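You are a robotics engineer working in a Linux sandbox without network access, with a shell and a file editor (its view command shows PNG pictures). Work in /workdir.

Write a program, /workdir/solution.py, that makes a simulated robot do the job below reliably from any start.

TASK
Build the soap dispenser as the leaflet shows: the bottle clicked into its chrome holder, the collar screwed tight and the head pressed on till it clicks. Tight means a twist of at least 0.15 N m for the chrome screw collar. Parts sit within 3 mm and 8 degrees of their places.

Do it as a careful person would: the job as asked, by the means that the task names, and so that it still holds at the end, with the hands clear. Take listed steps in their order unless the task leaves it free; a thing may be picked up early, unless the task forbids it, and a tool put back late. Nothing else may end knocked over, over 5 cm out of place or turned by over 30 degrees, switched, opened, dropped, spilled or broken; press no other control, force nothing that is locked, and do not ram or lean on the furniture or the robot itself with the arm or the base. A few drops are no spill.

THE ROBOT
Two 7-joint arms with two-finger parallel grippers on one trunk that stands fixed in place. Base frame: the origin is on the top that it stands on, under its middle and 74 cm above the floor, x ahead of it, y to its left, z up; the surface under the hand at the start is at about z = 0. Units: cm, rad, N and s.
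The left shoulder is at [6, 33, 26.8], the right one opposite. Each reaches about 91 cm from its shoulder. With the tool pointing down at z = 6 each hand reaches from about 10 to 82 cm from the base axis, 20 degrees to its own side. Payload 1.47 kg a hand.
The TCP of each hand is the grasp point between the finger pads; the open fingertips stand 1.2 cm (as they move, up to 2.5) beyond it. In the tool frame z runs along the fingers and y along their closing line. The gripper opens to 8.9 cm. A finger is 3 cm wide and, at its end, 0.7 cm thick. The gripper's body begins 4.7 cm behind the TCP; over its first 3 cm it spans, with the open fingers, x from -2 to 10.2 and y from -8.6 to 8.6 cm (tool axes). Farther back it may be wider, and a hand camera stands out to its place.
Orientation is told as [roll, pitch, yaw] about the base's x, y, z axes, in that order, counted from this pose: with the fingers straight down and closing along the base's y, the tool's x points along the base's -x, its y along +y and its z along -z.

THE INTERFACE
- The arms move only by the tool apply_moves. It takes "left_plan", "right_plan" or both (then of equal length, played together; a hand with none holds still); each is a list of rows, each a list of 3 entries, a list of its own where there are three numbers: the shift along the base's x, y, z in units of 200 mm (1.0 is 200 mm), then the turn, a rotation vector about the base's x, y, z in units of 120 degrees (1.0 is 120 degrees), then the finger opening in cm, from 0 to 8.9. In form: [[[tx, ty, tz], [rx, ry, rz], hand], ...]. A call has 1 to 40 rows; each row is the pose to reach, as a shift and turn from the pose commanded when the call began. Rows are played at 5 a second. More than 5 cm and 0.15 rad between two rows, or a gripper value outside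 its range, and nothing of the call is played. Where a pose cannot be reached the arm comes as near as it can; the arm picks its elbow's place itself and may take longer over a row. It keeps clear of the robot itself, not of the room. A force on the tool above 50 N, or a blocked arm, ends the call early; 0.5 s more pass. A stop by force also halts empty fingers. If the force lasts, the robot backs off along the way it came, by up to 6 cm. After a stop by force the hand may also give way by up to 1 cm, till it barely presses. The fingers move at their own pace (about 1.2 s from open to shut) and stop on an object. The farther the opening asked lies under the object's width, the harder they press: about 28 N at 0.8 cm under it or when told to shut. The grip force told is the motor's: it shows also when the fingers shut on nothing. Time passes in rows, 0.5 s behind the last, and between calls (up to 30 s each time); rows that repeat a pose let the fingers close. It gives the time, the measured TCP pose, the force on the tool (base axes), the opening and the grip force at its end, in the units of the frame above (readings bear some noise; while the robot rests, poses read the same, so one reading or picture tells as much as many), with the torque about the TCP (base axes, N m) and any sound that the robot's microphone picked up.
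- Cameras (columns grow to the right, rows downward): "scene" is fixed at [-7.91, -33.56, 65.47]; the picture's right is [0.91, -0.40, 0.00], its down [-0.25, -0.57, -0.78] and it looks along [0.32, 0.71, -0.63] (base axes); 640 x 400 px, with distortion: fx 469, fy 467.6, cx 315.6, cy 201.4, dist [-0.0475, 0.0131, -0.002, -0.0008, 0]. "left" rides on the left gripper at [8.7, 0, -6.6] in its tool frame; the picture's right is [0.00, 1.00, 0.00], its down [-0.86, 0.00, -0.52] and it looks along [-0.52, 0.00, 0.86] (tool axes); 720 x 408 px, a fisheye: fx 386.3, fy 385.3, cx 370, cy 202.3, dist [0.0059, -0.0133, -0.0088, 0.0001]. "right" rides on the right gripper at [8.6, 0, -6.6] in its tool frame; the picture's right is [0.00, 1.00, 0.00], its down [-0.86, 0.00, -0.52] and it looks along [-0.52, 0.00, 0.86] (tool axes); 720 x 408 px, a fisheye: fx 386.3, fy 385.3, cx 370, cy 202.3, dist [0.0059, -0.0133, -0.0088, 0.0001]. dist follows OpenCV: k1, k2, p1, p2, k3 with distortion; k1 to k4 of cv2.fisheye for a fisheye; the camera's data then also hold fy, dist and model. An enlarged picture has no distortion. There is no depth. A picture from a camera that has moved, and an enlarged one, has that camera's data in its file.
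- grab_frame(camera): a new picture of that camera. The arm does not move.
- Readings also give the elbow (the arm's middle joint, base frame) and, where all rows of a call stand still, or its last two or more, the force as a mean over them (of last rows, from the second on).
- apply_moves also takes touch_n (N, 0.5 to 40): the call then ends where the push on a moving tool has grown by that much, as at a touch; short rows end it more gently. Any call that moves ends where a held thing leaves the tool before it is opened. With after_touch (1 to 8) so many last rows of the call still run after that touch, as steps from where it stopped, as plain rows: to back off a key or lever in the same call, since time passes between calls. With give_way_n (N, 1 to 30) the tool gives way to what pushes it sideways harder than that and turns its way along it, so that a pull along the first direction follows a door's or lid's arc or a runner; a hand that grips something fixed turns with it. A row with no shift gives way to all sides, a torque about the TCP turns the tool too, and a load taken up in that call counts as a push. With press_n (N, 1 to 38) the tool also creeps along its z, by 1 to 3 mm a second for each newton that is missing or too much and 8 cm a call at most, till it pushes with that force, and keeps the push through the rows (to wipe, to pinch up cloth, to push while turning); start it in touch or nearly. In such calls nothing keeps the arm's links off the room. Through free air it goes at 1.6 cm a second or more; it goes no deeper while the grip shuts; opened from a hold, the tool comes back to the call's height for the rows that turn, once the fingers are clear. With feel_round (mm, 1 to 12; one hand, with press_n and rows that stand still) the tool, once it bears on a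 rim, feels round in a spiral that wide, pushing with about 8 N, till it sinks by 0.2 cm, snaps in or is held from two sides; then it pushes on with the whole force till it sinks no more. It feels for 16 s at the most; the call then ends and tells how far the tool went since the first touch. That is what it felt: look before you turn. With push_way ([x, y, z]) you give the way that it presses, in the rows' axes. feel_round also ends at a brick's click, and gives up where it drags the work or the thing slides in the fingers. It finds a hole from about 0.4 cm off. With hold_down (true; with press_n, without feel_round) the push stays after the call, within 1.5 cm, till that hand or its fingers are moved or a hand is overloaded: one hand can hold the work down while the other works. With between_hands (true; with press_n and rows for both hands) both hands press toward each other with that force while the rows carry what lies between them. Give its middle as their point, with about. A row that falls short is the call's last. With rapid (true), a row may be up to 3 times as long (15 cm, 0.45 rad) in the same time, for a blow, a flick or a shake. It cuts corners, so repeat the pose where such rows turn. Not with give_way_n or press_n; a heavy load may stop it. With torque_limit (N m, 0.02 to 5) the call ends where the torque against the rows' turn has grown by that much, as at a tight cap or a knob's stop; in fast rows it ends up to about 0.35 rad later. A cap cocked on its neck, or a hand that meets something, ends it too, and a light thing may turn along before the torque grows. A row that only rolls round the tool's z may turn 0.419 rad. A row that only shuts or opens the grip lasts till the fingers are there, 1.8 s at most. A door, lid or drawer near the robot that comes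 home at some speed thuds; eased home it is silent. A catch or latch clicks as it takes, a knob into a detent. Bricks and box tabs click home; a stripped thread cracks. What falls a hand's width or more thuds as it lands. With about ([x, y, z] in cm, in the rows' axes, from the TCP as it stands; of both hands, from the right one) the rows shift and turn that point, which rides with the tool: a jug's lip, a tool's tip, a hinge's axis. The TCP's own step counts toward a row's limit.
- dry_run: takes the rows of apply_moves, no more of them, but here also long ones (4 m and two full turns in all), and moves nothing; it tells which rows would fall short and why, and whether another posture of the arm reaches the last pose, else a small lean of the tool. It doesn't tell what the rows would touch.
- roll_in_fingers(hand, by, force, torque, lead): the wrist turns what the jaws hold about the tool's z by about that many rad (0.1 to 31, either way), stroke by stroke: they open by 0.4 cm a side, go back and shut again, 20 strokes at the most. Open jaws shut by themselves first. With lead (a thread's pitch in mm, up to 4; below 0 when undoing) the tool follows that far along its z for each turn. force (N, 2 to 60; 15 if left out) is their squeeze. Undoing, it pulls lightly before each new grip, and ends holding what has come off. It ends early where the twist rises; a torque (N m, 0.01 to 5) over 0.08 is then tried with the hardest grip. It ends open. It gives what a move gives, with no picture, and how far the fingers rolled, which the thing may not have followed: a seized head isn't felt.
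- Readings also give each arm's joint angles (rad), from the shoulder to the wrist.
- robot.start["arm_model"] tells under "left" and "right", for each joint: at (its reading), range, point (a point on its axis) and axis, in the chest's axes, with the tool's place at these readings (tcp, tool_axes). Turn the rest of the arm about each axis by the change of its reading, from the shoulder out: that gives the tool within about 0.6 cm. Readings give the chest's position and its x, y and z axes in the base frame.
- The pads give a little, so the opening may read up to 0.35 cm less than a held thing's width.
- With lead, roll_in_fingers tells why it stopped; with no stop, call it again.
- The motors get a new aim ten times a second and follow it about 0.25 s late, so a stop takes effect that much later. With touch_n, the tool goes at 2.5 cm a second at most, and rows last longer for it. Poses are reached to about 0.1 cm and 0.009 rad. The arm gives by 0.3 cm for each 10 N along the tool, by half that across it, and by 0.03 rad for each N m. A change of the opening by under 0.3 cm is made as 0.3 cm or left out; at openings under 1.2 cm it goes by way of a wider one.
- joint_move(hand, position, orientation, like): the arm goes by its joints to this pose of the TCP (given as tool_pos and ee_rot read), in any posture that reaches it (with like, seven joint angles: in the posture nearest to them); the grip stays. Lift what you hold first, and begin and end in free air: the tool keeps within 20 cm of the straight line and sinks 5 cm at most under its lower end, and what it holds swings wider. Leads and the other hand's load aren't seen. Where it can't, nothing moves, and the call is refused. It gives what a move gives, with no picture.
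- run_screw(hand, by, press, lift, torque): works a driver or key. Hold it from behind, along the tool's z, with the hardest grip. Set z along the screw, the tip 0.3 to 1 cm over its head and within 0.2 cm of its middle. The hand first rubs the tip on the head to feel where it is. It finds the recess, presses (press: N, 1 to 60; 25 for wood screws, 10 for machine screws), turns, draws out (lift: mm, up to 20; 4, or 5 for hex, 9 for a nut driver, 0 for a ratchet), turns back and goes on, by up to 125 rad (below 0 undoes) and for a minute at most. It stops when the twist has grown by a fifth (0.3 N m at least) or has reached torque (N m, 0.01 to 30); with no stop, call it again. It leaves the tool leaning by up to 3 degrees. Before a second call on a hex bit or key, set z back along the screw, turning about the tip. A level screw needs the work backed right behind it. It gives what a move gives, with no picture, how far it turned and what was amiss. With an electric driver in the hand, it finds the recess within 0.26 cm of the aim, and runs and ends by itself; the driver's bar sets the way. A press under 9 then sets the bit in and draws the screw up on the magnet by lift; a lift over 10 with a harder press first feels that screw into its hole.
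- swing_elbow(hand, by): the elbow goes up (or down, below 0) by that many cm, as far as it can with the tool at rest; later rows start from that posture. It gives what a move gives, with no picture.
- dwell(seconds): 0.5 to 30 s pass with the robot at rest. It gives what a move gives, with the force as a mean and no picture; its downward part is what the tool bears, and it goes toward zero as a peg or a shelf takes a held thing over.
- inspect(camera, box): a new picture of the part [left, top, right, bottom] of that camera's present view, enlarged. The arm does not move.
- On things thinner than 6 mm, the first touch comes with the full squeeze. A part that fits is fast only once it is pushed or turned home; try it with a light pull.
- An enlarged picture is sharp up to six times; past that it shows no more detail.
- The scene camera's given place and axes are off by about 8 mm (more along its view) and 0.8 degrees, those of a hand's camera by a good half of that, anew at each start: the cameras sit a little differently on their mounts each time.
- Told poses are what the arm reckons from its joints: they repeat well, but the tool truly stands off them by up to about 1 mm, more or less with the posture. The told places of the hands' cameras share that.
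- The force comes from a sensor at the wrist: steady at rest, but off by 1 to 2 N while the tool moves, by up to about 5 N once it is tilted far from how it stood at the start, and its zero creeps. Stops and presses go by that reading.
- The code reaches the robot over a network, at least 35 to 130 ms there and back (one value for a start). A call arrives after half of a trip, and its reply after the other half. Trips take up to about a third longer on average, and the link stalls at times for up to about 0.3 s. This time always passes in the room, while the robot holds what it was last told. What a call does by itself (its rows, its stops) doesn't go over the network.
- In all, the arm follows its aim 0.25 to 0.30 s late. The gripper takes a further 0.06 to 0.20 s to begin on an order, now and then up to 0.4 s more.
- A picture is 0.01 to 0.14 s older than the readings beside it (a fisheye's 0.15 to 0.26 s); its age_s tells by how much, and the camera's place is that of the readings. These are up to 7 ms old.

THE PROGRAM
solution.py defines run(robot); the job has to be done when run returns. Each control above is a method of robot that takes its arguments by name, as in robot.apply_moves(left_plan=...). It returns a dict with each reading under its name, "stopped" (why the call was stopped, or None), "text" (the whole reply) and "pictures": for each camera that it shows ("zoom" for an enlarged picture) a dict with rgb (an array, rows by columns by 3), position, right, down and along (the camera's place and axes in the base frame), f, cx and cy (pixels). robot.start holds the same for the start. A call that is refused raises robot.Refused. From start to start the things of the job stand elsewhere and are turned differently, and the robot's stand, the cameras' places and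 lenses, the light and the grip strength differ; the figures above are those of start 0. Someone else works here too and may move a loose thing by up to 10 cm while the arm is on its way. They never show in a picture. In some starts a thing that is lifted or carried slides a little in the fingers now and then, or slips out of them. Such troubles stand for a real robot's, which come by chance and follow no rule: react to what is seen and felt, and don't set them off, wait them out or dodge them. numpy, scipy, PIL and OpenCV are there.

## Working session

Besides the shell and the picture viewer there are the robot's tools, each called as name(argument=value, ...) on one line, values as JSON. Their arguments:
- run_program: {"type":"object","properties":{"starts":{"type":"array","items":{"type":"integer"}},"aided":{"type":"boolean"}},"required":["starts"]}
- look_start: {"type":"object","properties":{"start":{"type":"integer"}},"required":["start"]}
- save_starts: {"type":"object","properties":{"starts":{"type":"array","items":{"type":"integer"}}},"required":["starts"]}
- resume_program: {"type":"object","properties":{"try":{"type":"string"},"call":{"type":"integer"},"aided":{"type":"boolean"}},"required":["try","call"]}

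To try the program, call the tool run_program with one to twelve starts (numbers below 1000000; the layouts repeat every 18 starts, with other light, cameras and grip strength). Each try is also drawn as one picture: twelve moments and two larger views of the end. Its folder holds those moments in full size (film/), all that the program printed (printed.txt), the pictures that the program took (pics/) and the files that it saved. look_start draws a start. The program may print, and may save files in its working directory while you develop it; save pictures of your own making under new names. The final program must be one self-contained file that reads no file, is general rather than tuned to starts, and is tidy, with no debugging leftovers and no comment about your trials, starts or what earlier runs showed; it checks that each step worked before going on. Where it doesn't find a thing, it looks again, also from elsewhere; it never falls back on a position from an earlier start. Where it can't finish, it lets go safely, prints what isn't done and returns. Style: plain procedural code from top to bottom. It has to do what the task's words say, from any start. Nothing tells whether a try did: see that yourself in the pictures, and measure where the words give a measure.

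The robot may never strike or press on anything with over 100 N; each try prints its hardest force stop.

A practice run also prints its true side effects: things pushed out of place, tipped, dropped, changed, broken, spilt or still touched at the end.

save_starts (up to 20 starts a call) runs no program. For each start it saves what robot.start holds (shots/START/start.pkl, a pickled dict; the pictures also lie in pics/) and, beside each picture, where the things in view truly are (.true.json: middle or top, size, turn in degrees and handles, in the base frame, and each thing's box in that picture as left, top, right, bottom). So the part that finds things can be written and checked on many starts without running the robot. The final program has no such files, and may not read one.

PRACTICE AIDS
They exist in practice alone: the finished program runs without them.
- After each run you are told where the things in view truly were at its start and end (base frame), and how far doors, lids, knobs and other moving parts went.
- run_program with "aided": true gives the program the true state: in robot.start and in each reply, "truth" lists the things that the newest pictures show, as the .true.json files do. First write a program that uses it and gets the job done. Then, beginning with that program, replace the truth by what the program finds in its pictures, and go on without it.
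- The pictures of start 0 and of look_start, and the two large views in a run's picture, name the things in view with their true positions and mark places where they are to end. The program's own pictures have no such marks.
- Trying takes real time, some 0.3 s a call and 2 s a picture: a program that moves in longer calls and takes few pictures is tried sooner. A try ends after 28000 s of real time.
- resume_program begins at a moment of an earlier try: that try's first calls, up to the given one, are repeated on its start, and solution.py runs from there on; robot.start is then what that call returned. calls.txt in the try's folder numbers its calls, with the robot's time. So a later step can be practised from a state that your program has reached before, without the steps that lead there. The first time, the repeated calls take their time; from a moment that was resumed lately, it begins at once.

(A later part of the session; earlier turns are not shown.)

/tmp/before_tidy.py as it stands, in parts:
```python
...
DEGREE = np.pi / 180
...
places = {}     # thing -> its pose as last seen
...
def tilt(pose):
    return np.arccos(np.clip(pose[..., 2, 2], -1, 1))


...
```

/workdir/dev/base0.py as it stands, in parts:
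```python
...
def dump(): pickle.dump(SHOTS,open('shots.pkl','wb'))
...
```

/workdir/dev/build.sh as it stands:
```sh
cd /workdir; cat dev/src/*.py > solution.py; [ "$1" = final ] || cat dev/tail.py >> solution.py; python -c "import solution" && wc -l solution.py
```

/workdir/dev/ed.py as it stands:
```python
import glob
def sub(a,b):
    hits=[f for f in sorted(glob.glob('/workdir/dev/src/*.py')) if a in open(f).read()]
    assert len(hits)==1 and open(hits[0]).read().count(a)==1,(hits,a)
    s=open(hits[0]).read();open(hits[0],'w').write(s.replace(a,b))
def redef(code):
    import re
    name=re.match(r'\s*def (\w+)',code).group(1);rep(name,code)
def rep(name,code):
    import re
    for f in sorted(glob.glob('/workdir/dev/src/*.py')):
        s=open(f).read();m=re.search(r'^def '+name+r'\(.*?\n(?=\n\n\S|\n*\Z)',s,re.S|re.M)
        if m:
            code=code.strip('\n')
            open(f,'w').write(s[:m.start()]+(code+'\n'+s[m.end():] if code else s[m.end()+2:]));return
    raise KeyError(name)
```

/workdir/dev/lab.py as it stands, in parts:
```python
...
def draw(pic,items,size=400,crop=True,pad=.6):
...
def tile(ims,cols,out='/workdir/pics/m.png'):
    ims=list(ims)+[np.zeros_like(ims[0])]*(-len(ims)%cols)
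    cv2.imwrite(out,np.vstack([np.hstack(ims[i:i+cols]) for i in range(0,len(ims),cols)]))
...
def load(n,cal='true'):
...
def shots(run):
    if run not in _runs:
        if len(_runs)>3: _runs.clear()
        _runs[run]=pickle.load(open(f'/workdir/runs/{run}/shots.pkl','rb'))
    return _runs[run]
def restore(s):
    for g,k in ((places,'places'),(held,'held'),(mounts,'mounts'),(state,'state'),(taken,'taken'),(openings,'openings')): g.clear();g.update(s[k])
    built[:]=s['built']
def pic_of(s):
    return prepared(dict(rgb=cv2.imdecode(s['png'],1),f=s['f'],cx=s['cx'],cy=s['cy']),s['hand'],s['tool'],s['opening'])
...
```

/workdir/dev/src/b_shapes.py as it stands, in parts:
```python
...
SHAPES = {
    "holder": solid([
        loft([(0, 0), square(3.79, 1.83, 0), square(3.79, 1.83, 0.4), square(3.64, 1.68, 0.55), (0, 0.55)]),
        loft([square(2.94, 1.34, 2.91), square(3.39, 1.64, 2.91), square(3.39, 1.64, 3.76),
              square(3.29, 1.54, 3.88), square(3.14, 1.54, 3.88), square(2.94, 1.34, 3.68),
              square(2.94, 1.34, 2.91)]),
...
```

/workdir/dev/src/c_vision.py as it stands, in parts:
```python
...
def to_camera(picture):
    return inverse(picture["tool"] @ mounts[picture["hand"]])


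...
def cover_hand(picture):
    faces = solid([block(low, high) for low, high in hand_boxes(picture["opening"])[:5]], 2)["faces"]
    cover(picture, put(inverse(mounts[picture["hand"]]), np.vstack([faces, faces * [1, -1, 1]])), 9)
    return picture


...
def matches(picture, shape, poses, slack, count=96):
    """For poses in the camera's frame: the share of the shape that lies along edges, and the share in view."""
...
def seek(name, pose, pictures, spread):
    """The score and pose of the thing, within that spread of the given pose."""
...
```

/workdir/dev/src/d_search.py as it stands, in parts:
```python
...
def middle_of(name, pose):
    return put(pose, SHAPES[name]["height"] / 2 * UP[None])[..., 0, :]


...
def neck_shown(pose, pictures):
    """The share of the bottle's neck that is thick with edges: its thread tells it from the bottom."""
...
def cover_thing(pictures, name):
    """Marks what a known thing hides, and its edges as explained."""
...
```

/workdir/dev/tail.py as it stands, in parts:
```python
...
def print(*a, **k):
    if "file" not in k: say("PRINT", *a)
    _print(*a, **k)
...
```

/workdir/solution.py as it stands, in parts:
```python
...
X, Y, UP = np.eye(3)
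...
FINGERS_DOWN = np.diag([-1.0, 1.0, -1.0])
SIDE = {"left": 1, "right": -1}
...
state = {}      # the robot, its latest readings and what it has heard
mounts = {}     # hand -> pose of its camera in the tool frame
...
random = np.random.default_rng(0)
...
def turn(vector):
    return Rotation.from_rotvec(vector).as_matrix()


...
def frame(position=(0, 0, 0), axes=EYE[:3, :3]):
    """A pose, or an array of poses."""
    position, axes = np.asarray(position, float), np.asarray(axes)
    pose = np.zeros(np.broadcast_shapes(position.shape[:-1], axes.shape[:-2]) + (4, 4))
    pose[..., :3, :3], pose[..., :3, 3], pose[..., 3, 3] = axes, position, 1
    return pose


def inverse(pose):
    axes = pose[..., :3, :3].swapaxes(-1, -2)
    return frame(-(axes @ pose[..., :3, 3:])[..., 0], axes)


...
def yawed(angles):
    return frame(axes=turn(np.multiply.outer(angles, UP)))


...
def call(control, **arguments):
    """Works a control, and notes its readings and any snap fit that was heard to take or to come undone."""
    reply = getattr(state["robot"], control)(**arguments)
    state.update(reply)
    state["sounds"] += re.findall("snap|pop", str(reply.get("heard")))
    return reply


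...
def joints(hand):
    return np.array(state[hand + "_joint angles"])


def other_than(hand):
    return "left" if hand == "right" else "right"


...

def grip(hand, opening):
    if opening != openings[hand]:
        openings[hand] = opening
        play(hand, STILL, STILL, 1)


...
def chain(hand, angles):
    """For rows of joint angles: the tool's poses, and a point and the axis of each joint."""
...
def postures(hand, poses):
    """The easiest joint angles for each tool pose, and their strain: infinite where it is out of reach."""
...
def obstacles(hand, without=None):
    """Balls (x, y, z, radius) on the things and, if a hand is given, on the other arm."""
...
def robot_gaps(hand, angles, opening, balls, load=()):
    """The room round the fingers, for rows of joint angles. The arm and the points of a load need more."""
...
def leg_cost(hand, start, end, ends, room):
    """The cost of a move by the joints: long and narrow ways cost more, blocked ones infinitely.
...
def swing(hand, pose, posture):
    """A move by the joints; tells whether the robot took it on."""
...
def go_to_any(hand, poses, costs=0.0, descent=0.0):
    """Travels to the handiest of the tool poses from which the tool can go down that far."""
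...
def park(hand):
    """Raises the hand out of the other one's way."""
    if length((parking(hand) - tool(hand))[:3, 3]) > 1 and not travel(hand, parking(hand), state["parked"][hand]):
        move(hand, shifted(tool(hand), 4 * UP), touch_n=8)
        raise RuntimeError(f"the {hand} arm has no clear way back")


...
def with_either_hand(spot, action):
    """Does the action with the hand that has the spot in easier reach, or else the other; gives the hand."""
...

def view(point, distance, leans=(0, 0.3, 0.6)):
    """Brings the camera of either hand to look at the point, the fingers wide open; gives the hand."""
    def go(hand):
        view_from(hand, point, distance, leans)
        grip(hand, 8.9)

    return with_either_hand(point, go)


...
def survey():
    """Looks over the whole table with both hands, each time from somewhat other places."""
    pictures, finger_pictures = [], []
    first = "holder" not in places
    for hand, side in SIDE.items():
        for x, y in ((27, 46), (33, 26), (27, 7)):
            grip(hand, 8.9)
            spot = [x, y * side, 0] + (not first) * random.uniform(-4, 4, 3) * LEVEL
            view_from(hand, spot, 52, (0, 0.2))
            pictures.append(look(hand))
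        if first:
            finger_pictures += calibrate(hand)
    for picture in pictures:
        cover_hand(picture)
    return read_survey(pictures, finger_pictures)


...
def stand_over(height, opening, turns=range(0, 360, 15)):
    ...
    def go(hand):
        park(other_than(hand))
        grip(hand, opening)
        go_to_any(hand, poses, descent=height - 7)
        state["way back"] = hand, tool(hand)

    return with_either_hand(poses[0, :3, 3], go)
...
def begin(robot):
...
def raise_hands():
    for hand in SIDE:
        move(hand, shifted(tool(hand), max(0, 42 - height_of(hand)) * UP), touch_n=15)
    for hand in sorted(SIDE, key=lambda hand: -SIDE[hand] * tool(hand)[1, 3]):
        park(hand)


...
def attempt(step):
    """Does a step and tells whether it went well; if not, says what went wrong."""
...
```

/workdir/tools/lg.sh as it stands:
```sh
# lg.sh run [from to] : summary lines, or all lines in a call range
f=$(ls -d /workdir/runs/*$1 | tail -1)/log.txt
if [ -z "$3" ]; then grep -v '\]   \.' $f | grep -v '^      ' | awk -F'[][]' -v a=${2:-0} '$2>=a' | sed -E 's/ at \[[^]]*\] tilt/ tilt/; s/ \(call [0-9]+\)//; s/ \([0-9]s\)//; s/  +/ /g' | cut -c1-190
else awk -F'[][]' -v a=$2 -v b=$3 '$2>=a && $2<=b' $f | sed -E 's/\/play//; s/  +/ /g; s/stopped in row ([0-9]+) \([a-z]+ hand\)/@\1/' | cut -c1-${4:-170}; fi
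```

```bash
cd /workdir && bash tools/lg.sh 046_start123 328 420 150 | grep -v "^ " | grep -v "REFUSED\|39.2" | head -30; cat dev/lab.py | head -60; python - <<'EOF'
import pickle,numpy as np
np.set_printoptions(precision=2,suppress=True)
S=pickle.load(open('/workdir/runs/046_start123/shots.pkl','rb'))
for s in S:
    if 225<s['n']<360: print(s['n'],s['state']['right_joint angles'],s['state']['right_elbow'],s['tool'][:3,2])
print(S[0]['state']['arm_model']['right']['range'])
EOF
sed -n '234,243p' runs/046_start123/calls.txt | cut -c1-260
```

```text
[329] measure_load scores [0.48] in tool [ 0.35 -0.01 1.58] bottle at [39.67 8.07 29.37] tilt 102.4 (0s)
[332] . carry/travel/swing r [39.11, 6.73, 29.94] F [0.6, 0.2, -2.5] Mz 0.05 o 5.8 27.6 
[334] measure_load scores [0.48] in tool [ 0.35 -0.01 1.58] bottle at [39.55 8.15 29.3 ] tilt 102.4 (0s)
[335] . dry right hand would fall short: row 1 (row 1: the arm would meet the robot's body; short by 3.9 cm and 0.332 rad; another posture of the arm 
[337] . carry/travel/swing r [39.12, 6.72, 29.97] F [0.6, 0.3, -2.7] Mz 0.05 o 5.8 27.7 
[340] . carry/travel/swing r [39.12, 6.72, 29.96] F [0.6, 0.1, -2.5] Mz 0.05 o 5.8 27.3 
[343] . carry/travel/swing r [39.12, 6.72, 29.96] F [0.7, 0.2, -2.5] Mz 0.06 o 5.8 27.4 
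[345] measure_load scores [0.48] in tool [ 0.35 -0.01 1.58] bottle at [39.56 8.14 29.32] tilt 102.4 (0s)
[348] . dry right hand would fall short: row 1 (row 1: joint 6, 7 at its end (1 is at the shoulder); short by 4.8 cm and 0.384 rad; another posture of
[351] . carry/travel/swing r [39.12, 6.72, 29.97] F [0.6, 0.2, -2.5] Mz 0.05 o 5.8 27.6 
[355] . carry/travel/swing r [39.12, 6.72, 29.96] F [0.4, -0.1, -2.7] Mz 0.04 o 5.8 27.5 
[357] measure_load scores [0.49] in tool [ 0.35 -0.01 1.58] bottle at [39.56 8.14 29.32] tilt 102.4 (0s)
[360] . carry/travel/swing r [39.12, 6.72, 29.97] F [0.6, 0.3, -2.5] Mz 0.04 o 5.8 27.8 
[363] . glide/move r [39.17, 6.67, 17.96] F [0.1, -0.1, -3.1] Mz 0.03 o 5.8 27.6 
[364] . carry/travel/swing r [31.95, -42.95, 41.98] F [0.2, 0.1, -1.5] Mz -0.02 o 5.8 27.6 
[375] . glide/move r [39.19, 6.71, 30.04] F [0.2, 0.3, -2.6] Mz -0.02 o 5.8 27.3 
[376] . carry/travel/swing r [31.97, -0.78, 41.99] F [0.7, 0.3, -2.6] Mz 0.05 o 5.8 27.1 
[378] measure_load scores [0.45] in tool [ 0.35 -0.01 1.59] bottle at [32.41 0.65 41.36] tilt 102.7 (0s)
[380] . carry/travel/swing r [32.06, -0.76, 29.96] F [0.7, 0.0, -2.7] Mz 0.06 o 5.8 27.9 
[381] . carry/travel/swing r [31.97, -41.72, 41.97] F [0.0, 0.0, -1.7] Mz -0.01 o 5.8 27.6 
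[387] . carry/travel/swing r [31.99, -0.67, 30.03] F [0.5, 0.0, -2.8] Mz 0.05 o 5.8 27.7 
[388] . carry/travel/swing r [40.0, -43.45, 29.95] F [-0.2, 0.1, -1.9] Mz -0.02 o 5.8 27.1 
[390] . carry/travel/swing r [23.18, -66.97, 30.97] F [-0.6, 0.3, -2.2] Mz 0.01 o 5.8 27.7 
[391] . carry/travel/swing r [20.07, -58.98, 42.02] F [0.2, 0.0, -2.4] Mz -0.01 o 5.8 27.5 
[393] . glide/move r [19.92, -59.02, 14.52] F [0.2, 0.3, -2.4] Mz -0.01 o 5.8 26.9 
[394] measure_load scores [0.49] in tool [ 0.35 -0.01 1.59] bottle at [ 19.92 -58.67 12.93] tilt 50.0 (0s)
[395] . glide/move r [20.02, -58.92, 10.27] F [0.0, 0.2, -2.3] Mz -0.01 o 5.8 27.4 
[396] . set_down/move r [19.96, -58.98, 7.35] F [-0.1, 0.3, -2.2] Mz -0.01 o 5.8 27.6 {'touch_n': 3} @21: TOUCH as 
[397] . let_go/grip r [19.98, -59.01, 7.36] F [0.2, 0.1, -0.2] Mz -0.01 o 6.27 0.0 
[398] . let_go/grip r [19.98, -59.0, 7.35] F [0.2, 0.3, -0.1] Mz -0.01 o 6.75 0.1 
import glob,pickle,time,sys,os,json
for f in sorted(glob.glob('/workdir/dev/src/*.py')): exec(compile(open(f).read(),f,'exec'))
np.set_printoptions(precision=3,suppress=True,linewidth=200)
M0=frame([8.65,0,-6.62],turn([-0.4252,-0.4252,1.5277]))
def topic(s):
    h=s['hand'];st=s['state']
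    p=prepared(s,h,frame(st[h+'_tool_pos'],Rotation.from_euler('xyz',st[h+'_ee_rot']).as_matrix()@FINGERS_DOWN),st[h+'_opening']);p['tag']=s['tag'];return p
def draw(pic,items,size=400,crop=True,pad=.6):
    U=[]
    for shape,T in items:
        P=edge_offsets(pic,shape,to_camera(pic)@T,.1)[0];U.append(pixels(pic,P))
    uv=np.vstack(U)
    c,r=((uv.max(0)+uv.min(0))/2,(uv.max(0)-uv.min(0)).max()*pad) if crop and len(uv) else (np.array([360,360]),360)
    k=size/2/r
    im=cv2.warpAffine(pic['rgb'][:,:,::-1],np.array([[k,0,size/2-k*c[0]],[0,k,size/2-k*c[1]]]),(size,size),flags=cv2.INTER_CUBIC)
    for p in (uv-c)*k+size/2: cv2.circle(im,tuple(np.round(p*16).astype(int)),8,(0,0,255),-1,cv2.LINE_AA,4)
    return im
def tile(ims,cols,out='/workdir/pics/m.png'):
    ims=list(ims)+[np.zeros_like(ims[0])]*(-len(ims)%cols)
    cv2.imwrite(out,np.vstack([np.hstack(ims[i:i+cols]) for i in range(0,len(ims),cols)]))
def layout(n):
    d=glob.glob(f'/workdir/runs/02[89]_start{n}')[0];S=pickle.load(open(d+'/shots.pkl','rb'));T={}
    for s in S:
        for t in s['state']['truth']: T[t['name'].split()[-1]+('L' if 'bag' in t['name'] and t['centre'][1]>0 else '')]=t
    return S,T,pickle.load(open(d+'/start.pkl','rb'))
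def fingercal(pics):
    h=pics[0]['hand'];sh=[finger_shape(p['opening']) for p in pics]
    f=lambda x:[(p,s,inverse(nudged(M0,x))) for p,s in zip(pics,sh)]
    x=adjust(f,[.5]*3+[.01]*3,[1.2,1.2,.9,.9,.6,.6,.4,.4,.3,.2,.2,.1,.1,.05,.05,.03,.03]);mounts[h]=nudged(M0,x)
    q=[]
    for p,s,T in f(x):
        o,w=edge_offsets(p,s,T,.06)[2:];q.append(np.mean(w*(abs(o)<.55)))
    return x,np.array(q)
def truecal(P,T):
    h=P[0]['hand'];F=[P[1]]+P[-2:];fit_mount(h,F);m=mounts[h];items=[]
    for nm in ('seal','collar'):
        T0=frame([*T[nm]['centre'][:2],0])
        for p in P[:3]:
            p=dict(p,depth=p['depth'].copy());cover_hand(p)
            if matches(p,SHAPES[nm],to_camera(p)@T0[None],.2)[1][0]>.95:
                T1=climb(lambda a,b:likeness(nm,a,[p],b),T0,[.3,.3,0,0,0,0],.5)
                T1=fit(nm,T1,[p],[1,1,0,0,0,0]);c=to_camera(p);a,b=(c@T1)[:3,3],(c@T0)[:3,3];items.append(np.cross(unit(a),unit(b)))
    if not items: return 0
    w=m[:3,:3]@(np.mean(items,0)*[1,1,0])*1.25
    piv=frame([1,0,1.5]);m=piv@frame(axes=turn(w))@inverse(piv)@m
    mounts[h]=m
    return len(items)
def load(n,cal='true'):
    S,T,st=layout(n)
    for t in st['truth']:
        if 'leaflet' in t['name']: T['leaflet']=t
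    P=[topic(s) for s in S if s['tag']=='survey']
    if cal=='true': mounts.update(pickle.load(open('/workdir/dev/mounts.pkl','rb'))[n])
    else:
        for h in SIDE:
            Q=[s for s in S if s['hand']==h and s['tag']!='wide'];fit_mount(h,[topic(s) for s in [Q[1]]+Q[-2:]])
    for p in P: cover_hand(p)
    return P,T,st
def err(nm,pose,T):
    if nm not in T: return pose[:2,3].round(1)
226 [0.513, 0.396, 0.038, 2.702, -0.934, -0.66, 0.047] [20.0, -24.9, 51.81] [ 0.08  0.64 -0.77]
228 [0.513, 0.396, 0.037, 2.702, -0.934, -0.66, 0.047] [20.0, -24.9, 51.81] [ 0.08  0.64 -0.77]
231 [0.389, 0.119, 0.106, 2.606, -1.517, -0.538, 0.682] [13.8, -29.19, 55.31] [ 0.08  0.64 -0.77]
244 [0.405, -0.024, 0.089, 2.346, -1.534, -0.541, 0.703] [9.99, -30.79, 56.2] [ 0.32  0.76 -0.57]
277 [0.342, -0.051, 0.152, 2.239, -1.751, -0.553, 0.96] [9.2, -30.98, 56.3] [ 0.32  0.75 -0.57]
295 [0.374, -0.052, 0.119, 2.246, -1.735, -0.555, 0.939] [9.21, -31.1, 56.29] [ 0.32  0.76 -0.57]
308 [0.374, -0.049, 0.119, 2.244, -1.737, -0.557, 0.939] [9.3, -31.1, 56.3] [ 0.32  0.76 -0.57]
313 [0.374, -0.051, 0.119, 2.244, -1.737, -0.557, 0.939] [9.3, -31.1, 56.3] [ 0.32  0.76 -0.57]
329 [0.374, -0.051, 0.119, 2.243, -1.738, -0.557, 0.942] [9.3, -31.1, 56.3] [ 0.32  0.76 -0.57]
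334 [0.375, -0.051, 0.12, 2.246, -1.733, -0.553, 0.935] [9.19, -30.99, 56.3] [ 0.32  0.76 -0.57]
345 [0.375, -0.051, 0.12, 2.246, -1.733, -0.553, 0.937] [9.19, -30.99, 56.3] [ 0.32  0.76 -0.57]
357 [0.375, -0.051, 0.12, 2.246, -1.733, -0.553, 0.937] [9.19, -30.99, 56.3] [ 0.32  0.76 -0.57]
[[-3.05433, 3.05433], [-2.02458, 2.05949], [-3.05433, 3.05433], [-0.05236, 3.15905], [-3.05433, 3.05433], [-1.65806, 3.10669], [-3.05433, 3.05433]]
234 233.4 s apply_moves
235 235.5 s joint_move
236 235.7 s dry_run
237 236.4 s apply_moves
238 236.9 s dry_run
239 237.7 s apply_moves
240 237.8 s inspect
241 238.2 s dry_run
242 238.5 s dry_run
243 239.3 s apply_moves
```

```bash
cd /workdir && grep -c REFUSED runs/04[2-6]_start*/log.txt | sed 's/runs.//; s/.log.txt//; s/_start/:/' | grep -v ":0$" | tr '\n' ' '; echo; grep -h REFUSED runs/04[0-6]_start*/log.txt | sed 's/^[^ ]* *//' | cut -c1-120 | sort | uniq -c; ls runs/046_start123 | head; bash tools/lg.sh 046_start123 398 | grep -v REFUSED | head -12 | cut -c1-140
```

```text
043:76:3 043:77:3 043:84:7 044:78:7 044:82:6 044:89:1 045:101:10 045:102:2 045:106:4 045:90:2 045:99:2 046:115:4 046:118:8 046:120:6 046:123:73 046:124:6 
    176 REFUSED joint_move it found no way there; nothing moved
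calls.txt
film
film.png
log.txt
pics
printed.txt
shots.pkl
solution.py
[411] plan_grasp seal goalz 11.8 left pitch 0 width 3.8 merit 1.99 at [30.45 -6.08 2.8 ] way [0. 0. 8.]
[420] plan_grasp bottle goalz 0.6 right pitch 20 width 5.8 merit 1.78 at [ 19.95 -60.26 7.4 ] way [0. 0. 8.]
[427] find_near score 0.38 bottle tilt 90.0
[427] close_in bottle False last score [0.38]
[439] plan_grasp bottle goalz 0.6 right pitch 50 width 5.8 merit 1.33 at [ 20.01 -57.7 3.5 ] way [ 0.08 -5.66 5.66]
[448] find_near score 0.50 bottle tilt 90.0
[448] close_in bottle False last score [0.5]
[462] plan_grasp bottle goalz 0.6 right pitch 60 width 5.8 merit 1.38 at [ 20.1 -63.44 3.89] way [0. 0. 8.]
[469] find_near score 0.42 bottle tilt 90.0
[474] close_in bottle True last score [0.42]
[476] note_load in tool [-0.73 0.01 1.58] bottle tilt 90.2
[479] measure_load scores [0.6] in tool [-0.73 0.01 1.58] bottle tilt 90.3
```

```bash
cd /workdir && cat > /tmp/e8.py <<'EOF'
exec(open('/workdir/dev/ed.py').read())
sub('''        grip(hand, opening)
        go_to_any(hand, poses, descent=height - 7)
''','''        go_to_any(hand, poses, descent=height - 7)
        grip(hand, opening)
''')
sub('''            grip(hand, 8.9)
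            spot = [x''','''            spot = [x''')
redef('''
def view_from(hand, point, distance, leans):
    """Brings the camera to look at the point, leaning by one of these angles from straight down; opens the fingers."""
    park(other_than(hand))
    leaning = frame(axes=turn(np.outer(np.pi + np.array(leans), X))) @ frame(-distance * UP)
    cameras = frame(point) @ yawed(np.arange(12) * np.pi / 6)[None] @ leaning[:, None]
    go_to_any(hand, cameras.reshape(-1, 4, 4) @ inverse(mounts[hand]), np.repeat(np.arange(len(leans)), 12))
    grip(hand, 8.9)
''')
redef('''
def view(point, distance, leans=(0, 0.3, 0.6)):
    """Brings the camera of either hand to look at the point; gives the hand."""
    return with_either_hand(point, lambda hand: view_from(hand, point, distance, leans))
''')
EOF
python /tmp/e8.py && bash dev/build.sh final && cat > /tmp/probe.py <<'EOF'


def run(robot):
    import pickle, time
    begin(robot)
    raise_hands()
    rng = np.random.default_rng(int(robot.start["pictures"]["left"]["rgb"].sum()))
    rows, t0 = [], time.time()
    for hand in SIDE:
        balls = obstacles(hand)
        def room(path):
            return robot_gaps(hand, path, 8.9, balls)
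        n = 0
        while n < 130 and time.time() - t0 < 900:
            spots = rng.uniform([18, -15, 28], [42, 50, 40], (20, 3)) * [1, SIDE[hand], 1]
            poses = frame(spots) @ yawed(rng.uniform(-3.2, 3.2, 20)) @ frame(axes=turn(np.outer(rng.uniform(-1.2, 1.5, 20) * (rng.random(20) < 0.7), -Y)) @ FINGERS_DOWN)
            angles, strain = postures(hand, poses)
            for pose, posture, s in zip(poses, angles, strain):
                start = joints(hand)
                if not s < 1.5 or room(posture[None])[0] < 0.8: continue
                ends = np.c_[chain(hand, np.array([start, posture]))[0][:, :3, 3], room(np.array([start, posture]))]
                if np.isinf(leg_cost(hand, start, posture, ends, room)): continue
                call("dwell", seconds=0.5)
                t = state["t"]
                ok = swing(hand, pose, posture)
                rows.append(dict(hand=hand, start=start, posture=posture, ok=ok, end=joints(hand), dt=state["t"] - t, text=state["text"][:300]))
                n += 1
        if not attempt(lambda: park(hand)): break
    pickle.dump(rows, open("rows.pkl", "wb"))
    print(len(rows), sum(r["ok"] for r in rows))
EOF
cat /tmp/probe.py >> solution.py
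```

```text
2109 solution.py
```

run_program(starts=[17,35,53,71], aided=true)

```text
start 17: the program ran to its end; ended at 1095 s after 506 calls; force stops 0; side effects: none; picture: runs/047_start17/film.png
truly, at the start (base frame, cm): blue neck seal middle [44.2, 13.5, 0.5], turned 166.0 degrees; white pump chamber middle [17.3, -7.3, 1.0], turned 5.0 degrees; steel valve ball middle [39.0, 2.4, 2.5], turned -90.0 degrees; steel pump spring middle [17.8, 8.2, 1.3], turned -69.0 degrees; green pump piston middle [43.6, -0.4, 4.2], turned -90.0 degrees; frosted square bottle middle [21.6, 21.9, 2.9], turned 53.0 degrees; chrome screw collar middle [20.4, 32.8, 1.7], turned 158.0 degrees; chrome pump head middle [38.3, 20.2, 1.4], turned -113.0 degrees; pump parts board middle [41.3, -4.6, 4.4], turned -90.0 degrees; leaflet middle [62.1, 13.2, 13.3], turned -85.0 degrees; wash bag middle [48.5, 64.1, 6.3], turned -6.0 degrees
truly, at the end (base frame, cm): blue neck seal middle [44.2, 13.5, 0.5], turned 166.0 degrees; white pump chamber middle [17.3, -7.3, 1.0], turned 5.0 degrees; steel valve ball middle [39.0, 2.4, 2.5], turned -90.0 degrees; steel pump spring middle [17.8, 8.2, 1.3], turned -69.0 degrees; green pump piston middle [43.6, -0.4, 4.2], turned -90.0 degrees; frosted square bottle middle [21.6, 21.9, 2.9], turned 53.0 degrees; chrome screw collar middle [20.4, 32.8, 1.7], turned 158.0 degrees; chrome pump head middle [38.3, 20.2, 1.4], turned -113.0 degrees; wash bag middle [48.4, -41.8, 6.3], turned 6.0 degrees
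250 250

start 35: the program ran to its end; ended at 1118 s after 516 calls; force stops 0; side effects: none; picture: runs/047_start35/film.png
truly, at the start (base frame, cm): blue neck seal middle [44.2, 13.5, 0.5], turned 166.0 degrees; white pump chamber middle [17.3, -7.3, 1.0], turned 5.0 degrees; steel valve ball middle [39.0, 2.4, 2.5], turned -90.0 degrees; steel pump spring middle [17.8, 8.2, 1.3], turned -69.0 degrees; green pump piston middle [43.6, -0.4, 4.2], turned -90.0 degrees; frosted square bottle middle [21.6, 21.9, 2.9], turned 53.0 degrees; chrome screw collar middle [20.4, 32.8, 1.7], turned 158.0 degrees; chrome pump head middle [38.3, 20.2, 1.4], turned -113.0 degrees; pump parts board middle [41.3, -4.6, 4.4], turned -90.0 degrees; leaflet middle [62.1, 13.2, 13.3], turned -85.0 degrees
truly, at the end (base frame, cm): blue neck seal middle [44.2, 13.5, 0.5], turned 166.0 degrees; white pump chamber middle [17.3, -7.3, 1.0], turned 5.0 degrees; steel valve ball middle [39.0, 2.4, 2.5], turned -90.0 degrees; steel pump spring middle [17.8, 8.2, 1.3], turned -69.0 degrees; green pump piston middle [43.6, -0.4, 4.2], turned -90.0 degrees; frosted square bottle middle [21.6, 21.9, 2.9], turned 53.0 degrees; chrome screw collar middle [20.4, 32.8, 1.7], turned 158.0 degrees; chrome pump head middle [38.3, 20.2, 1.4], turned -113.0 degrees; wash bag middle [48.4, -41.8, 6.3], turned 6.0 degrees
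255 255

start 53: the program ran to its end; ended at 1154 s after 507 calls; force stops 0; side effects: none; picture: runs/047_start53/film.png
truly, at the start (base frame, cm): blue neck seal middle [44.2, 13.5, 0.5], turned 166.0 degrees; white pump chamber middle [17.3, -7.3, 1.0], turned 5.0 degrees; steel valve ball middle [39.0, 2.4, 2.5], turned -90.0 degrees; steel pump spring middle [17.8, 8.2, 1.3], turned -69.0 degrees; green pump piston middle [43.6, -0.4, 4.2], turned -90.0 degrees; frosted square bottle middle [21.6, 21.9, 2.9], turned 53.0 degrees; chrome screw collar middle [20.4, 32.8, 1.7], turned 158.0 degrees; chrome pump head middle [38.3, 20.2, 1.4], turned -113.0 degrees; pump parts board middle [41.3, -4.6, 4.4], turned -90.0 degrees; leaflet middle [62.1, 13.2, 13.3], turned -85.0 degrees; wash bag middle [48.5, 64.1, 6.3], turned -6.0 degrees; wash bag middle [48.4, -41.8, 6.3], turned 6.0 degrees
truly, at the end (base frame, cm): blue neck seal middle [44.2, 13.5, 0.5], turned 166.0 degrees; white pump chamber middle [17.3, -7.3, 1.0], turned 5.0 degrees; steel valve ball middle [39.0, 2.4, 2.5], turned -90.0 degrees; steel pump spring middle [17.8, 8.2, 1.3], turned -69.0 degrees; green pump piston middle [43.6, -0.4, 4.2], turned -90.0 degrees; frosted square bottle middle [21.6, 21.9, 2.9], turned 53.0 degrees; chrome screw collar middle [20.4, 32.8, 1.7], turned 158.0 degrees; chrome pump head middle [38.3, 20.2, 1.4], turned -113.0 degrees; wash bag middle [48.4, -41.8, 6.3], turned 6.0 degrees
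250 249

start 71: the program ran to its end; ended at 1145 s after 530 calls; force stops 0; side effects: none; picture: runs/047_start71/film.png
truly, at the start (base frame, cm): blue neck seal middle [44.2, 13.5, 0.5], turned 166.0 degrees; white pump chamber middle [17.3, -7.3, 1.0], turned 5.0 degrees; steel valve ball middle [39.0, 2.4, 2.5], turned -90.0 degrees; steel pump spring middle [17.8, 8.2, 1.3], turned -69.0 degrees; green pump piston middle [43.6, -0.4, 4.2], turned -90.0 degrees; frosted square bottle middle [21.6, 21.9, 2.9], turned 53.0 degrees; chrome screw collar middle [20.4, 32.8, 1.7], turned 158.0 degrees; chrome pump head middle [38.3, 20.2, 1.4], turned -113.0 degrees; pump parts board middle [41.3, -4.6, 4.4], turned -90.0 degrees; leaflet middle [62.1, 13.2, 13.3], turned -85.0 degrees; wash bag middle [48.5, 64.1, 6.3], turned -6.0 degrees; wash bag middle [48.4, -41.8, 6.3], turned 6.0 degrees
truly, at the end (base frame, cm): blue neck seal middle [44.2, 13.5, 0.5], turned 166.0 degrees; white pump chamber middle [17.3, -7.3, 1.0], turned 5.0 degrees; steel valve ball middle [39.0, 2.4, 2.5], turned -90.0 degrees; steel pump spring middle [17.8, 8.2, 1.3], turned -69.0 degrees; green pump piston middle [43.6, -0.4, 4.2], turned -90.0 degrees; frosted square bottle middle [21.6, 21.9, 2.9], turned 53.0 degrees; chrome screw collar middle [20.4, 32.8, 1.7], turned 158.0 degrees; chrome pump head middle [38.3, 20.2, 1.4], turned -113.0 degrees; wash bag middle [48.4, -41.8, 6.3], turned 6.0 degrees
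262 262
```

```bash
cd /workdir && bash dev/build.sh && python - <<'EOF'
import pickle,glob,re,numpy as np
np.set_printoptions(precision=2,suppress=True,linewidth=200)
R=[r for f in glob.glob('/workdir/runs/047_*/rows.pkl') for r in pickle.load(open(f,'rb'))]
for r in R:
    if not r['ok']: print('refused',r['hand'],r['start'],r['posture'])
d=np.array([abs(r['end']-r['posture']).max() for r in R if r['ok']]);print('end diff',np.percentile(d,[50,90,99,100]))
m=np.array([[abs(r['end']-r['start']).max(),r['dt']] for r in R if r['ok']]);p=np.polyfit(*m.T,1);res=m[:,1]-np.polyval(p,m[:,0]);print(p,np.percentile(res,[1,50,90,99,100]))
print('j6<0 share',np.mean([r['posture'][5]<0 for r in R]))
for f in sorted(glob.glob('/workdir/runs/04[3-6]_start*/log.txt')):
    L=open(f).read().split('\n');S=None;last=-99
    for i,l in enumerate(L):
        if 'REFUSED' in l:
            n=int(l[1:l.index(']')])
            if n-last>40:
                S=S or pickle.load(open(f.replace('log.txt','shots.pkl'),'rb'))
                a=[s for s in S if s['n']<n][-1];b=([s for s in S if s['n']>n] or [a])[0]
                nx=next(x for x in L[i:] if re.search(r'\] +\. .* [lr] \[',x));h={'l':'left','r':'right'}[re.search(r' ([lr]) \[',nx).group(1)]
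                pv=next(x for x in L[i::-1] if re.search(r'\] +\. .* '+h[0]+r' \[',x))
                print(f[14:-8].replace('_start',':'),n,h[0],a['held'].get('name'),re.search(r' [lr] (\[.*?\])',pv).group(1),np.array(a['state'][h+'_joint angles']),'->',np.array(b['state'][h+'_joint angles']))
            last=n
EOF
```

```text
2195 solution.py
refused left [ 0.03 -1.12  0.03  2.59  0.01  1.31  0.05] [ 1.14  0.82  0.04  0.63  0.08  2.82 -3.01]
end diff [0.02 0.08 0.28 2.41]
[1.08 0.97] [-0.22 -0.06  0.13  0.79  0.93]
j6<0 share 0.0019665683382497543
043:76 188 r bottle [24.5, 6.66, 26.84] [ 0.83 -0.21  0.03  2.73  0.99  0.88  0.86] -> [ 0.69 -0.19  0.29  2.58 -0.41  1.51  2.71]
043:76 319 l chamber [29.29, -15.7, 29.91] [ 0.89  0.07  0.1   2.31 -0.27  0.9  -0.89] -> [ 0.92  0.22  0.28  2.5  -0.12 -0.79 -0.01]
043:77 768 l head [6.24, -21.4, 12.23] [ 1.64  0.26 -0.28  2.4  -0.93 -0.31 -2.42] -> [ 1.14 -0.1  -0.    2.1  -0.12  1.83 -0.15]
043:84 154 r bottle [31.96, -17.27, 42.05] [ 1.27  0.1   0.12  2.23 -0.07  0.98 -0.24] -> [ 1.36  0.63 -0.04  1.79 -0.29  2.09  2.94]
043:84 413 l None [32.01, 11.84, 42.01] [ 1.14  0.97  0.03  0.93  0.25  1.47 -2.29] -> [ 0.78  0.26  0.57  2.36 -0.04  0.06 -0.23]
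043:84 984 r None [40.04, -15.31, 30.05] [-0.33 -0.71 -0.1   1.98 -0.07  1.86  0.12] -> [ 1.12  0.22  0.01  1.93  0.52  1.28 -2.23]
044:78 110 l bottle [32.69, 9.07, 29.94] [ 0.57 -0.34  0.11  2.77  0.31  1.37  0.26] -> [ 0.71 -0.44  0.08  2.67 -0.15  0.74  0.12]
044:82 103 l bottle [40.02, 6.2, 29.99] [ 0.22 -0.1   0.04  2.61  1.04  0.84  0.91] -> [ 0.58  0.02 -0.05  2.36 -0.08  0.3   0.76]
044:89 82 r bottle [21.76, 22.98, 11.66] [ 1.29  1.18  0.07  0.52 -0.1   1.98 -0.06] -> [ 0.67  0.8   0.11  1.33  0.6   1.82 -2.46]
045:101 631 l None [14.58, -8.09, 41.98] [ 0.81 -0.37  0.45  2.34  0.17  1.14  0.1 ] -> [ 1.31  0.23  0.06  2.07 -0.02  0.85 -1.32]
045:102 208 r None [39.95, -14.44, 29.98] [-0.34 -0.71 -0.1   1.99 -0.07  1.86  0.12] -> [ 1.33  0.29  0.07  2.17 -0.16  0.53  0.48]
045:106 355 r chamber [19.61, 11.45, 29.95] [ 1.25  0.23  0.04  2.1  -0.05  0.94  2.91] -> [ 0.45  0.42  0.06  2.01  1.13  1.9  -2.49]
045:90 588 r None [39.97, -15.68, 29.94] [ 1.06 -0.02  0.38  2.43  0.01  0.73  1.17] -> [ 1.4   0.19  0.05  2.19 -0.24  0.68 -2.04]
045:99 749 l head [19.46, 9.53, 30.02] [ 1.09 -0.55 -0.28  2.87  0.03  1.3  -2.79] -> [ 0.84 -1.52  0.08  2.99 -0.38  1.42  1.11]
046:115 333 r None [14.03, 12.1, 30.0] [ 1.17 -0.13  0.14  2.32  0.69  0.92 -1.72] -> [ 1.38  0.18  0.07  2.15 -0.01  0.81 -2.34]
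046:118 93 l bottle [39.97, 6.17, 30.01] [ 0.21 -0.1   0.04  2.61  1.04  0.84  0.9 ] -> [ 0.65 -0.48  0.05  2.46 -0.1   0.72  0.91]
046:120 226 r None [40.01, -14.66, 30.02] [-0.34 -0.71 -0.1   1.98 -0.07  1.87  0.12] -> [ 1.33  0.29  0.07  2.17 -0.16  0.53  0.48]
046:120 545 r spring [24.71, 33.42, 10.83] [ 1.36  0.93 -0.11  1.    0.09  1.21  2.81] -> [ 0.12  0.19 -0.01  2.54  0.93  1.83 -2.82]
046:123 236 r bottle [39.14, 6.64, 27.25] [ 0.39  0.12  0.11  2.61 -1.52 -0.54  0.68] -> [ 0.41 -0.02  0.09  2.35 -1.53 -0.54  0.7 ]
046:124 345 l bottle [43.52, -15.34, 29.51] [ 0.44  0.46  0.2   2.   -2.02 -0.53  1.22] -> [ 0.45  0.31  0.18  1.75 -2.01 -0.54  1.2 ]
```

```bash
cd /workdir && sed -n '60,140p' dev/lab.py; cat /tmp/p3.py | head -30
```

```text
    if nm not in T: return pose[:2,3].round(1)
    sh=SHAPES[nm]['points'];c=put(pose,((sh.max(0)+sh.min(0))/2)[None])[0]
    return round(float(length(c-T[nm]['centre'])),2)
def scene(n,upto=None):
    st=pickle.load(open(glob.glob(f'/workdir/runs/02[89]_start{n}')[0]+'/start.pkl','rb'));state.update(st)
    pl,state['bags'],state['room']=pickle.load(open(f'/workdir/dev/pl/{n}.pkl','rb'));places.clear();places.update(pl)
    state['parked']={h:postures(h,parking(h)[None])[0][0] for h in SIDE}
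    for h in SIDE: state[h+'_joint angles']=state['parked'][h]
    for nm in PARTS[:PARTS.index(upto)] if upto else (): places[nm]=in_dispenser(HEIGHTS[nm][2])
def topmap(n=None,size=480,extra=()):
    im=np.full((size,size,3),255,np.uint8);c=places['holder'][:2,3];k=size/76
    uv=lambda P:np.c_[size/2-(P[:,1]-c[1])*k,size/2-(P[:,0]-c[0])*k].astype(int)
    col=dict(holder=(0,0,0),bottle=(200,200,0),seal=(255,0,0),chamber=(0,0,255),ball=(0,0,0),spring=(255,0,255),piston=(0,160,0),collar=(120,120,120),head=(0,140,255),board=(100,170,220),leaflet=(200,200,200),stand=(90,60,60))
    for nm in sorted(places,key=lambda a:a in PARTS):
        for p in uv(put(places[nm],SHAPES[nm]['skin'])): cv2.circle(im,tuple(p.tolist()),0,col[nm],-1)
    for p in uv(state['bags']): cv2.circle(im,tuple(p.tolist()),3,(0,80,160),-1)
    for P in extra:
        for p in uv(P): cv2.circle(im,tuple(p.tolist()),1,(0,200,0),-1)
    cv2.putText(im,str(n),(5,20),0,.7,(0,0,0),2);cv2.rectangle(im,(0,0),(size-1,size-1),(0,0,0));return im
_runs={}
def shots(run):
    if run not in _runs:
        if len(_runs)>3: _runs.clear()
        _runs[run]=pickle.load(open(f'/workdir/runs/{run}/shots.pkl','rb'))
    return _runs[run]
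def restore(s):
    for g,k in ((places,'places'),(held,'held'),(mounts,'mounts'),(state,'state'),(taken,'taken'),(openings,'openings')): g.clear();g.update(s[k])
    built[:]=s['built']
def pic_of(s):
    return prepared(dict(rgb=cv2.imdecode(s['png'],1),f=s['f'],cx=s['cx'],cy=s['cy']),s['hand'],s['tool'],s['opening'])
def shot(run,n):
    s=[s for s in shots(run) if s['n']<=n][-1];restore(s);return s,pic_of(s)
def close2(run,n,name):
    S=[s for s in shots(run) if s['n']<=n][-2:];restore(S[-1]);P=[]
    for s in S:
        p=cover_hand(pic_of(s))
        if held: cover(p, put(inverse(mounts[s['hand']]) @ held["pose"], SHAPES[held["name"]]["faces"]), 15)
        P.append(p)
    for other in set(places)-{name,held.get('name')}: cover_thing(P,other)
    return S[-1],P
def true_lying(name,t,deg,P):
    p=shifted(yawed(np.arange(360)*DEGREE)@resting(name,deg),np.array(t['centre'])*LEVEL);return p[likeness(name,p,P,.2).argmax()]
exec(open('/workdir/dev/lab.py').read())
in_reach=lambda *a,**k:True
from collections import Counter
def pitch_of(g): return round(np.degrees(np.arctan2(g[0, 2], -g[2, 2])))
def why(name,goals,free,band,show=False):
    balls = {hand: obstacles(hand, name) for hand in SIDE};opening=band[2]+1
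    own=with_radius(put(places[name], SHAPES[name]["skin"]), 0)
    rows = grasps(name, band, goals, free,obstacles(None, name));c=Counter(rows=len(rows))
    for hand in SIDE if rows else ():
        angles, strain = postures(hand, np.array([row[1] for row in rows]))
        for (m,pose,grasp),a,s in list(zip(rows,angles,strain)):
            setting = hand, opening, pose, a, grasp, balls[hand]
            if s==np.inf: r='ik'
            elif robot_gaps(hand, a[None], opening, balls[hand])[0] < 0.06: r='gap'
            elif not any(hand_gaps(shifted(pose, sh), opening, own).min() > 0.05 for sh,e in clear_ways(*setting,[0])): r='in'
            elif not any(comes_free(name,sh,balls[hand]) for sh,e in clear_ways(*setting,[0,.7])): r='out'
            elif landing(hand, name, opening, grasp, goals, balls[hand])[0]==np.inf: r='land'
            else: r='ok'
            c[hand+' '+r]+=1
            if show==hand and r!='ik': print(hand,r,'pitch',pitch_of(grasp),'merit',round(m,2),'strain',round(s,2),pose[:3,3],'z',pose[:3,2],a)
    return dict(c)
```

```bash
cd /workdir && cat > /tmp/b1.py <<'EOF'
exec(open('/tmp/p3.py').read())
run='046_start113'
def sv(run,lo,hi):
    S=[s for s in shots(run) if 'survey' in s['who'] and 'calibrate' not in s['who'] and lo<s['n']<=hi]
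    restore(S[-1]);P=[cover_hand(pic_of(s)) for s in S];return S,P
S,P=sv(run,157,181)
for nm in ('stand','holder','leaflet','board','seal','collar','chamber','head'): cover_thing(P,nm)
res=[]
for k in range(4):
    for deg in (25,45,65):
        p=places['holder']@yawed(k*np.pi/2)@frame([3.1,0,3.9],turn(deg*DEGREE*Y))@frame([-2.9,0,-3.8])
        sc,q=seek('bottle',p,P,[.5,.5,.5,.12,.12,.1]);res.append((sc,q,k,deg))
        print(k,deg,round(sc,2),round(neck_shown(q,P),2),middle_of('bottle',q),round(np.degrees(tilt(q))))
q=max(res,key=lambda r:r[0])[1];print(inverse(places['holder'])@q)
tile([draw(p,[(SHAPES['bottle'],q)],330) for p in P if matches(p,SHAPES['bottle'],to_camera(p)@q[None],.1)[1][0]>.5][:3],3)
EOF
python /tmp/b1.py
```

```text
0 25 0.1 0.39 [19.849 11.261  7.445] 20
0 45 0.07 0.09 [20.39  13.602  7.296] 48
0 65 0.05 0.04 [20.384 13.591  7.039] 73
1 25 0.06 0.2 [17.915  9.537  6.735] 10
1 45 0.07 0.0 [18.675 10.881  8.003] 52
1 65 0.08 0.0 [16.833 11.335  6.794] 84
2 25 0.13 0.43 [19.964 11.246  6.112] 11
2 45 0.17 0.48 [20.192  7.639  7.691] 62
2 65 0.24 0.53 [20.027  8.163  6.893] 73
3 25 0.11 0.48 [20.118 11.067  7.536] 19
3 45 0.06 0.17 [23.036 11.643  6.887] 56
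3 65 0.05 0.14 [23.342 11.331  7.488] 61
[[-0.285  0.002 -0.959  2.639]
 [ 0.043 -0.999 -0.015  0.023]
 [-0.958 -0.046  0.284  5.272]
 [ 0.     0.     0.     1.   ]]
```

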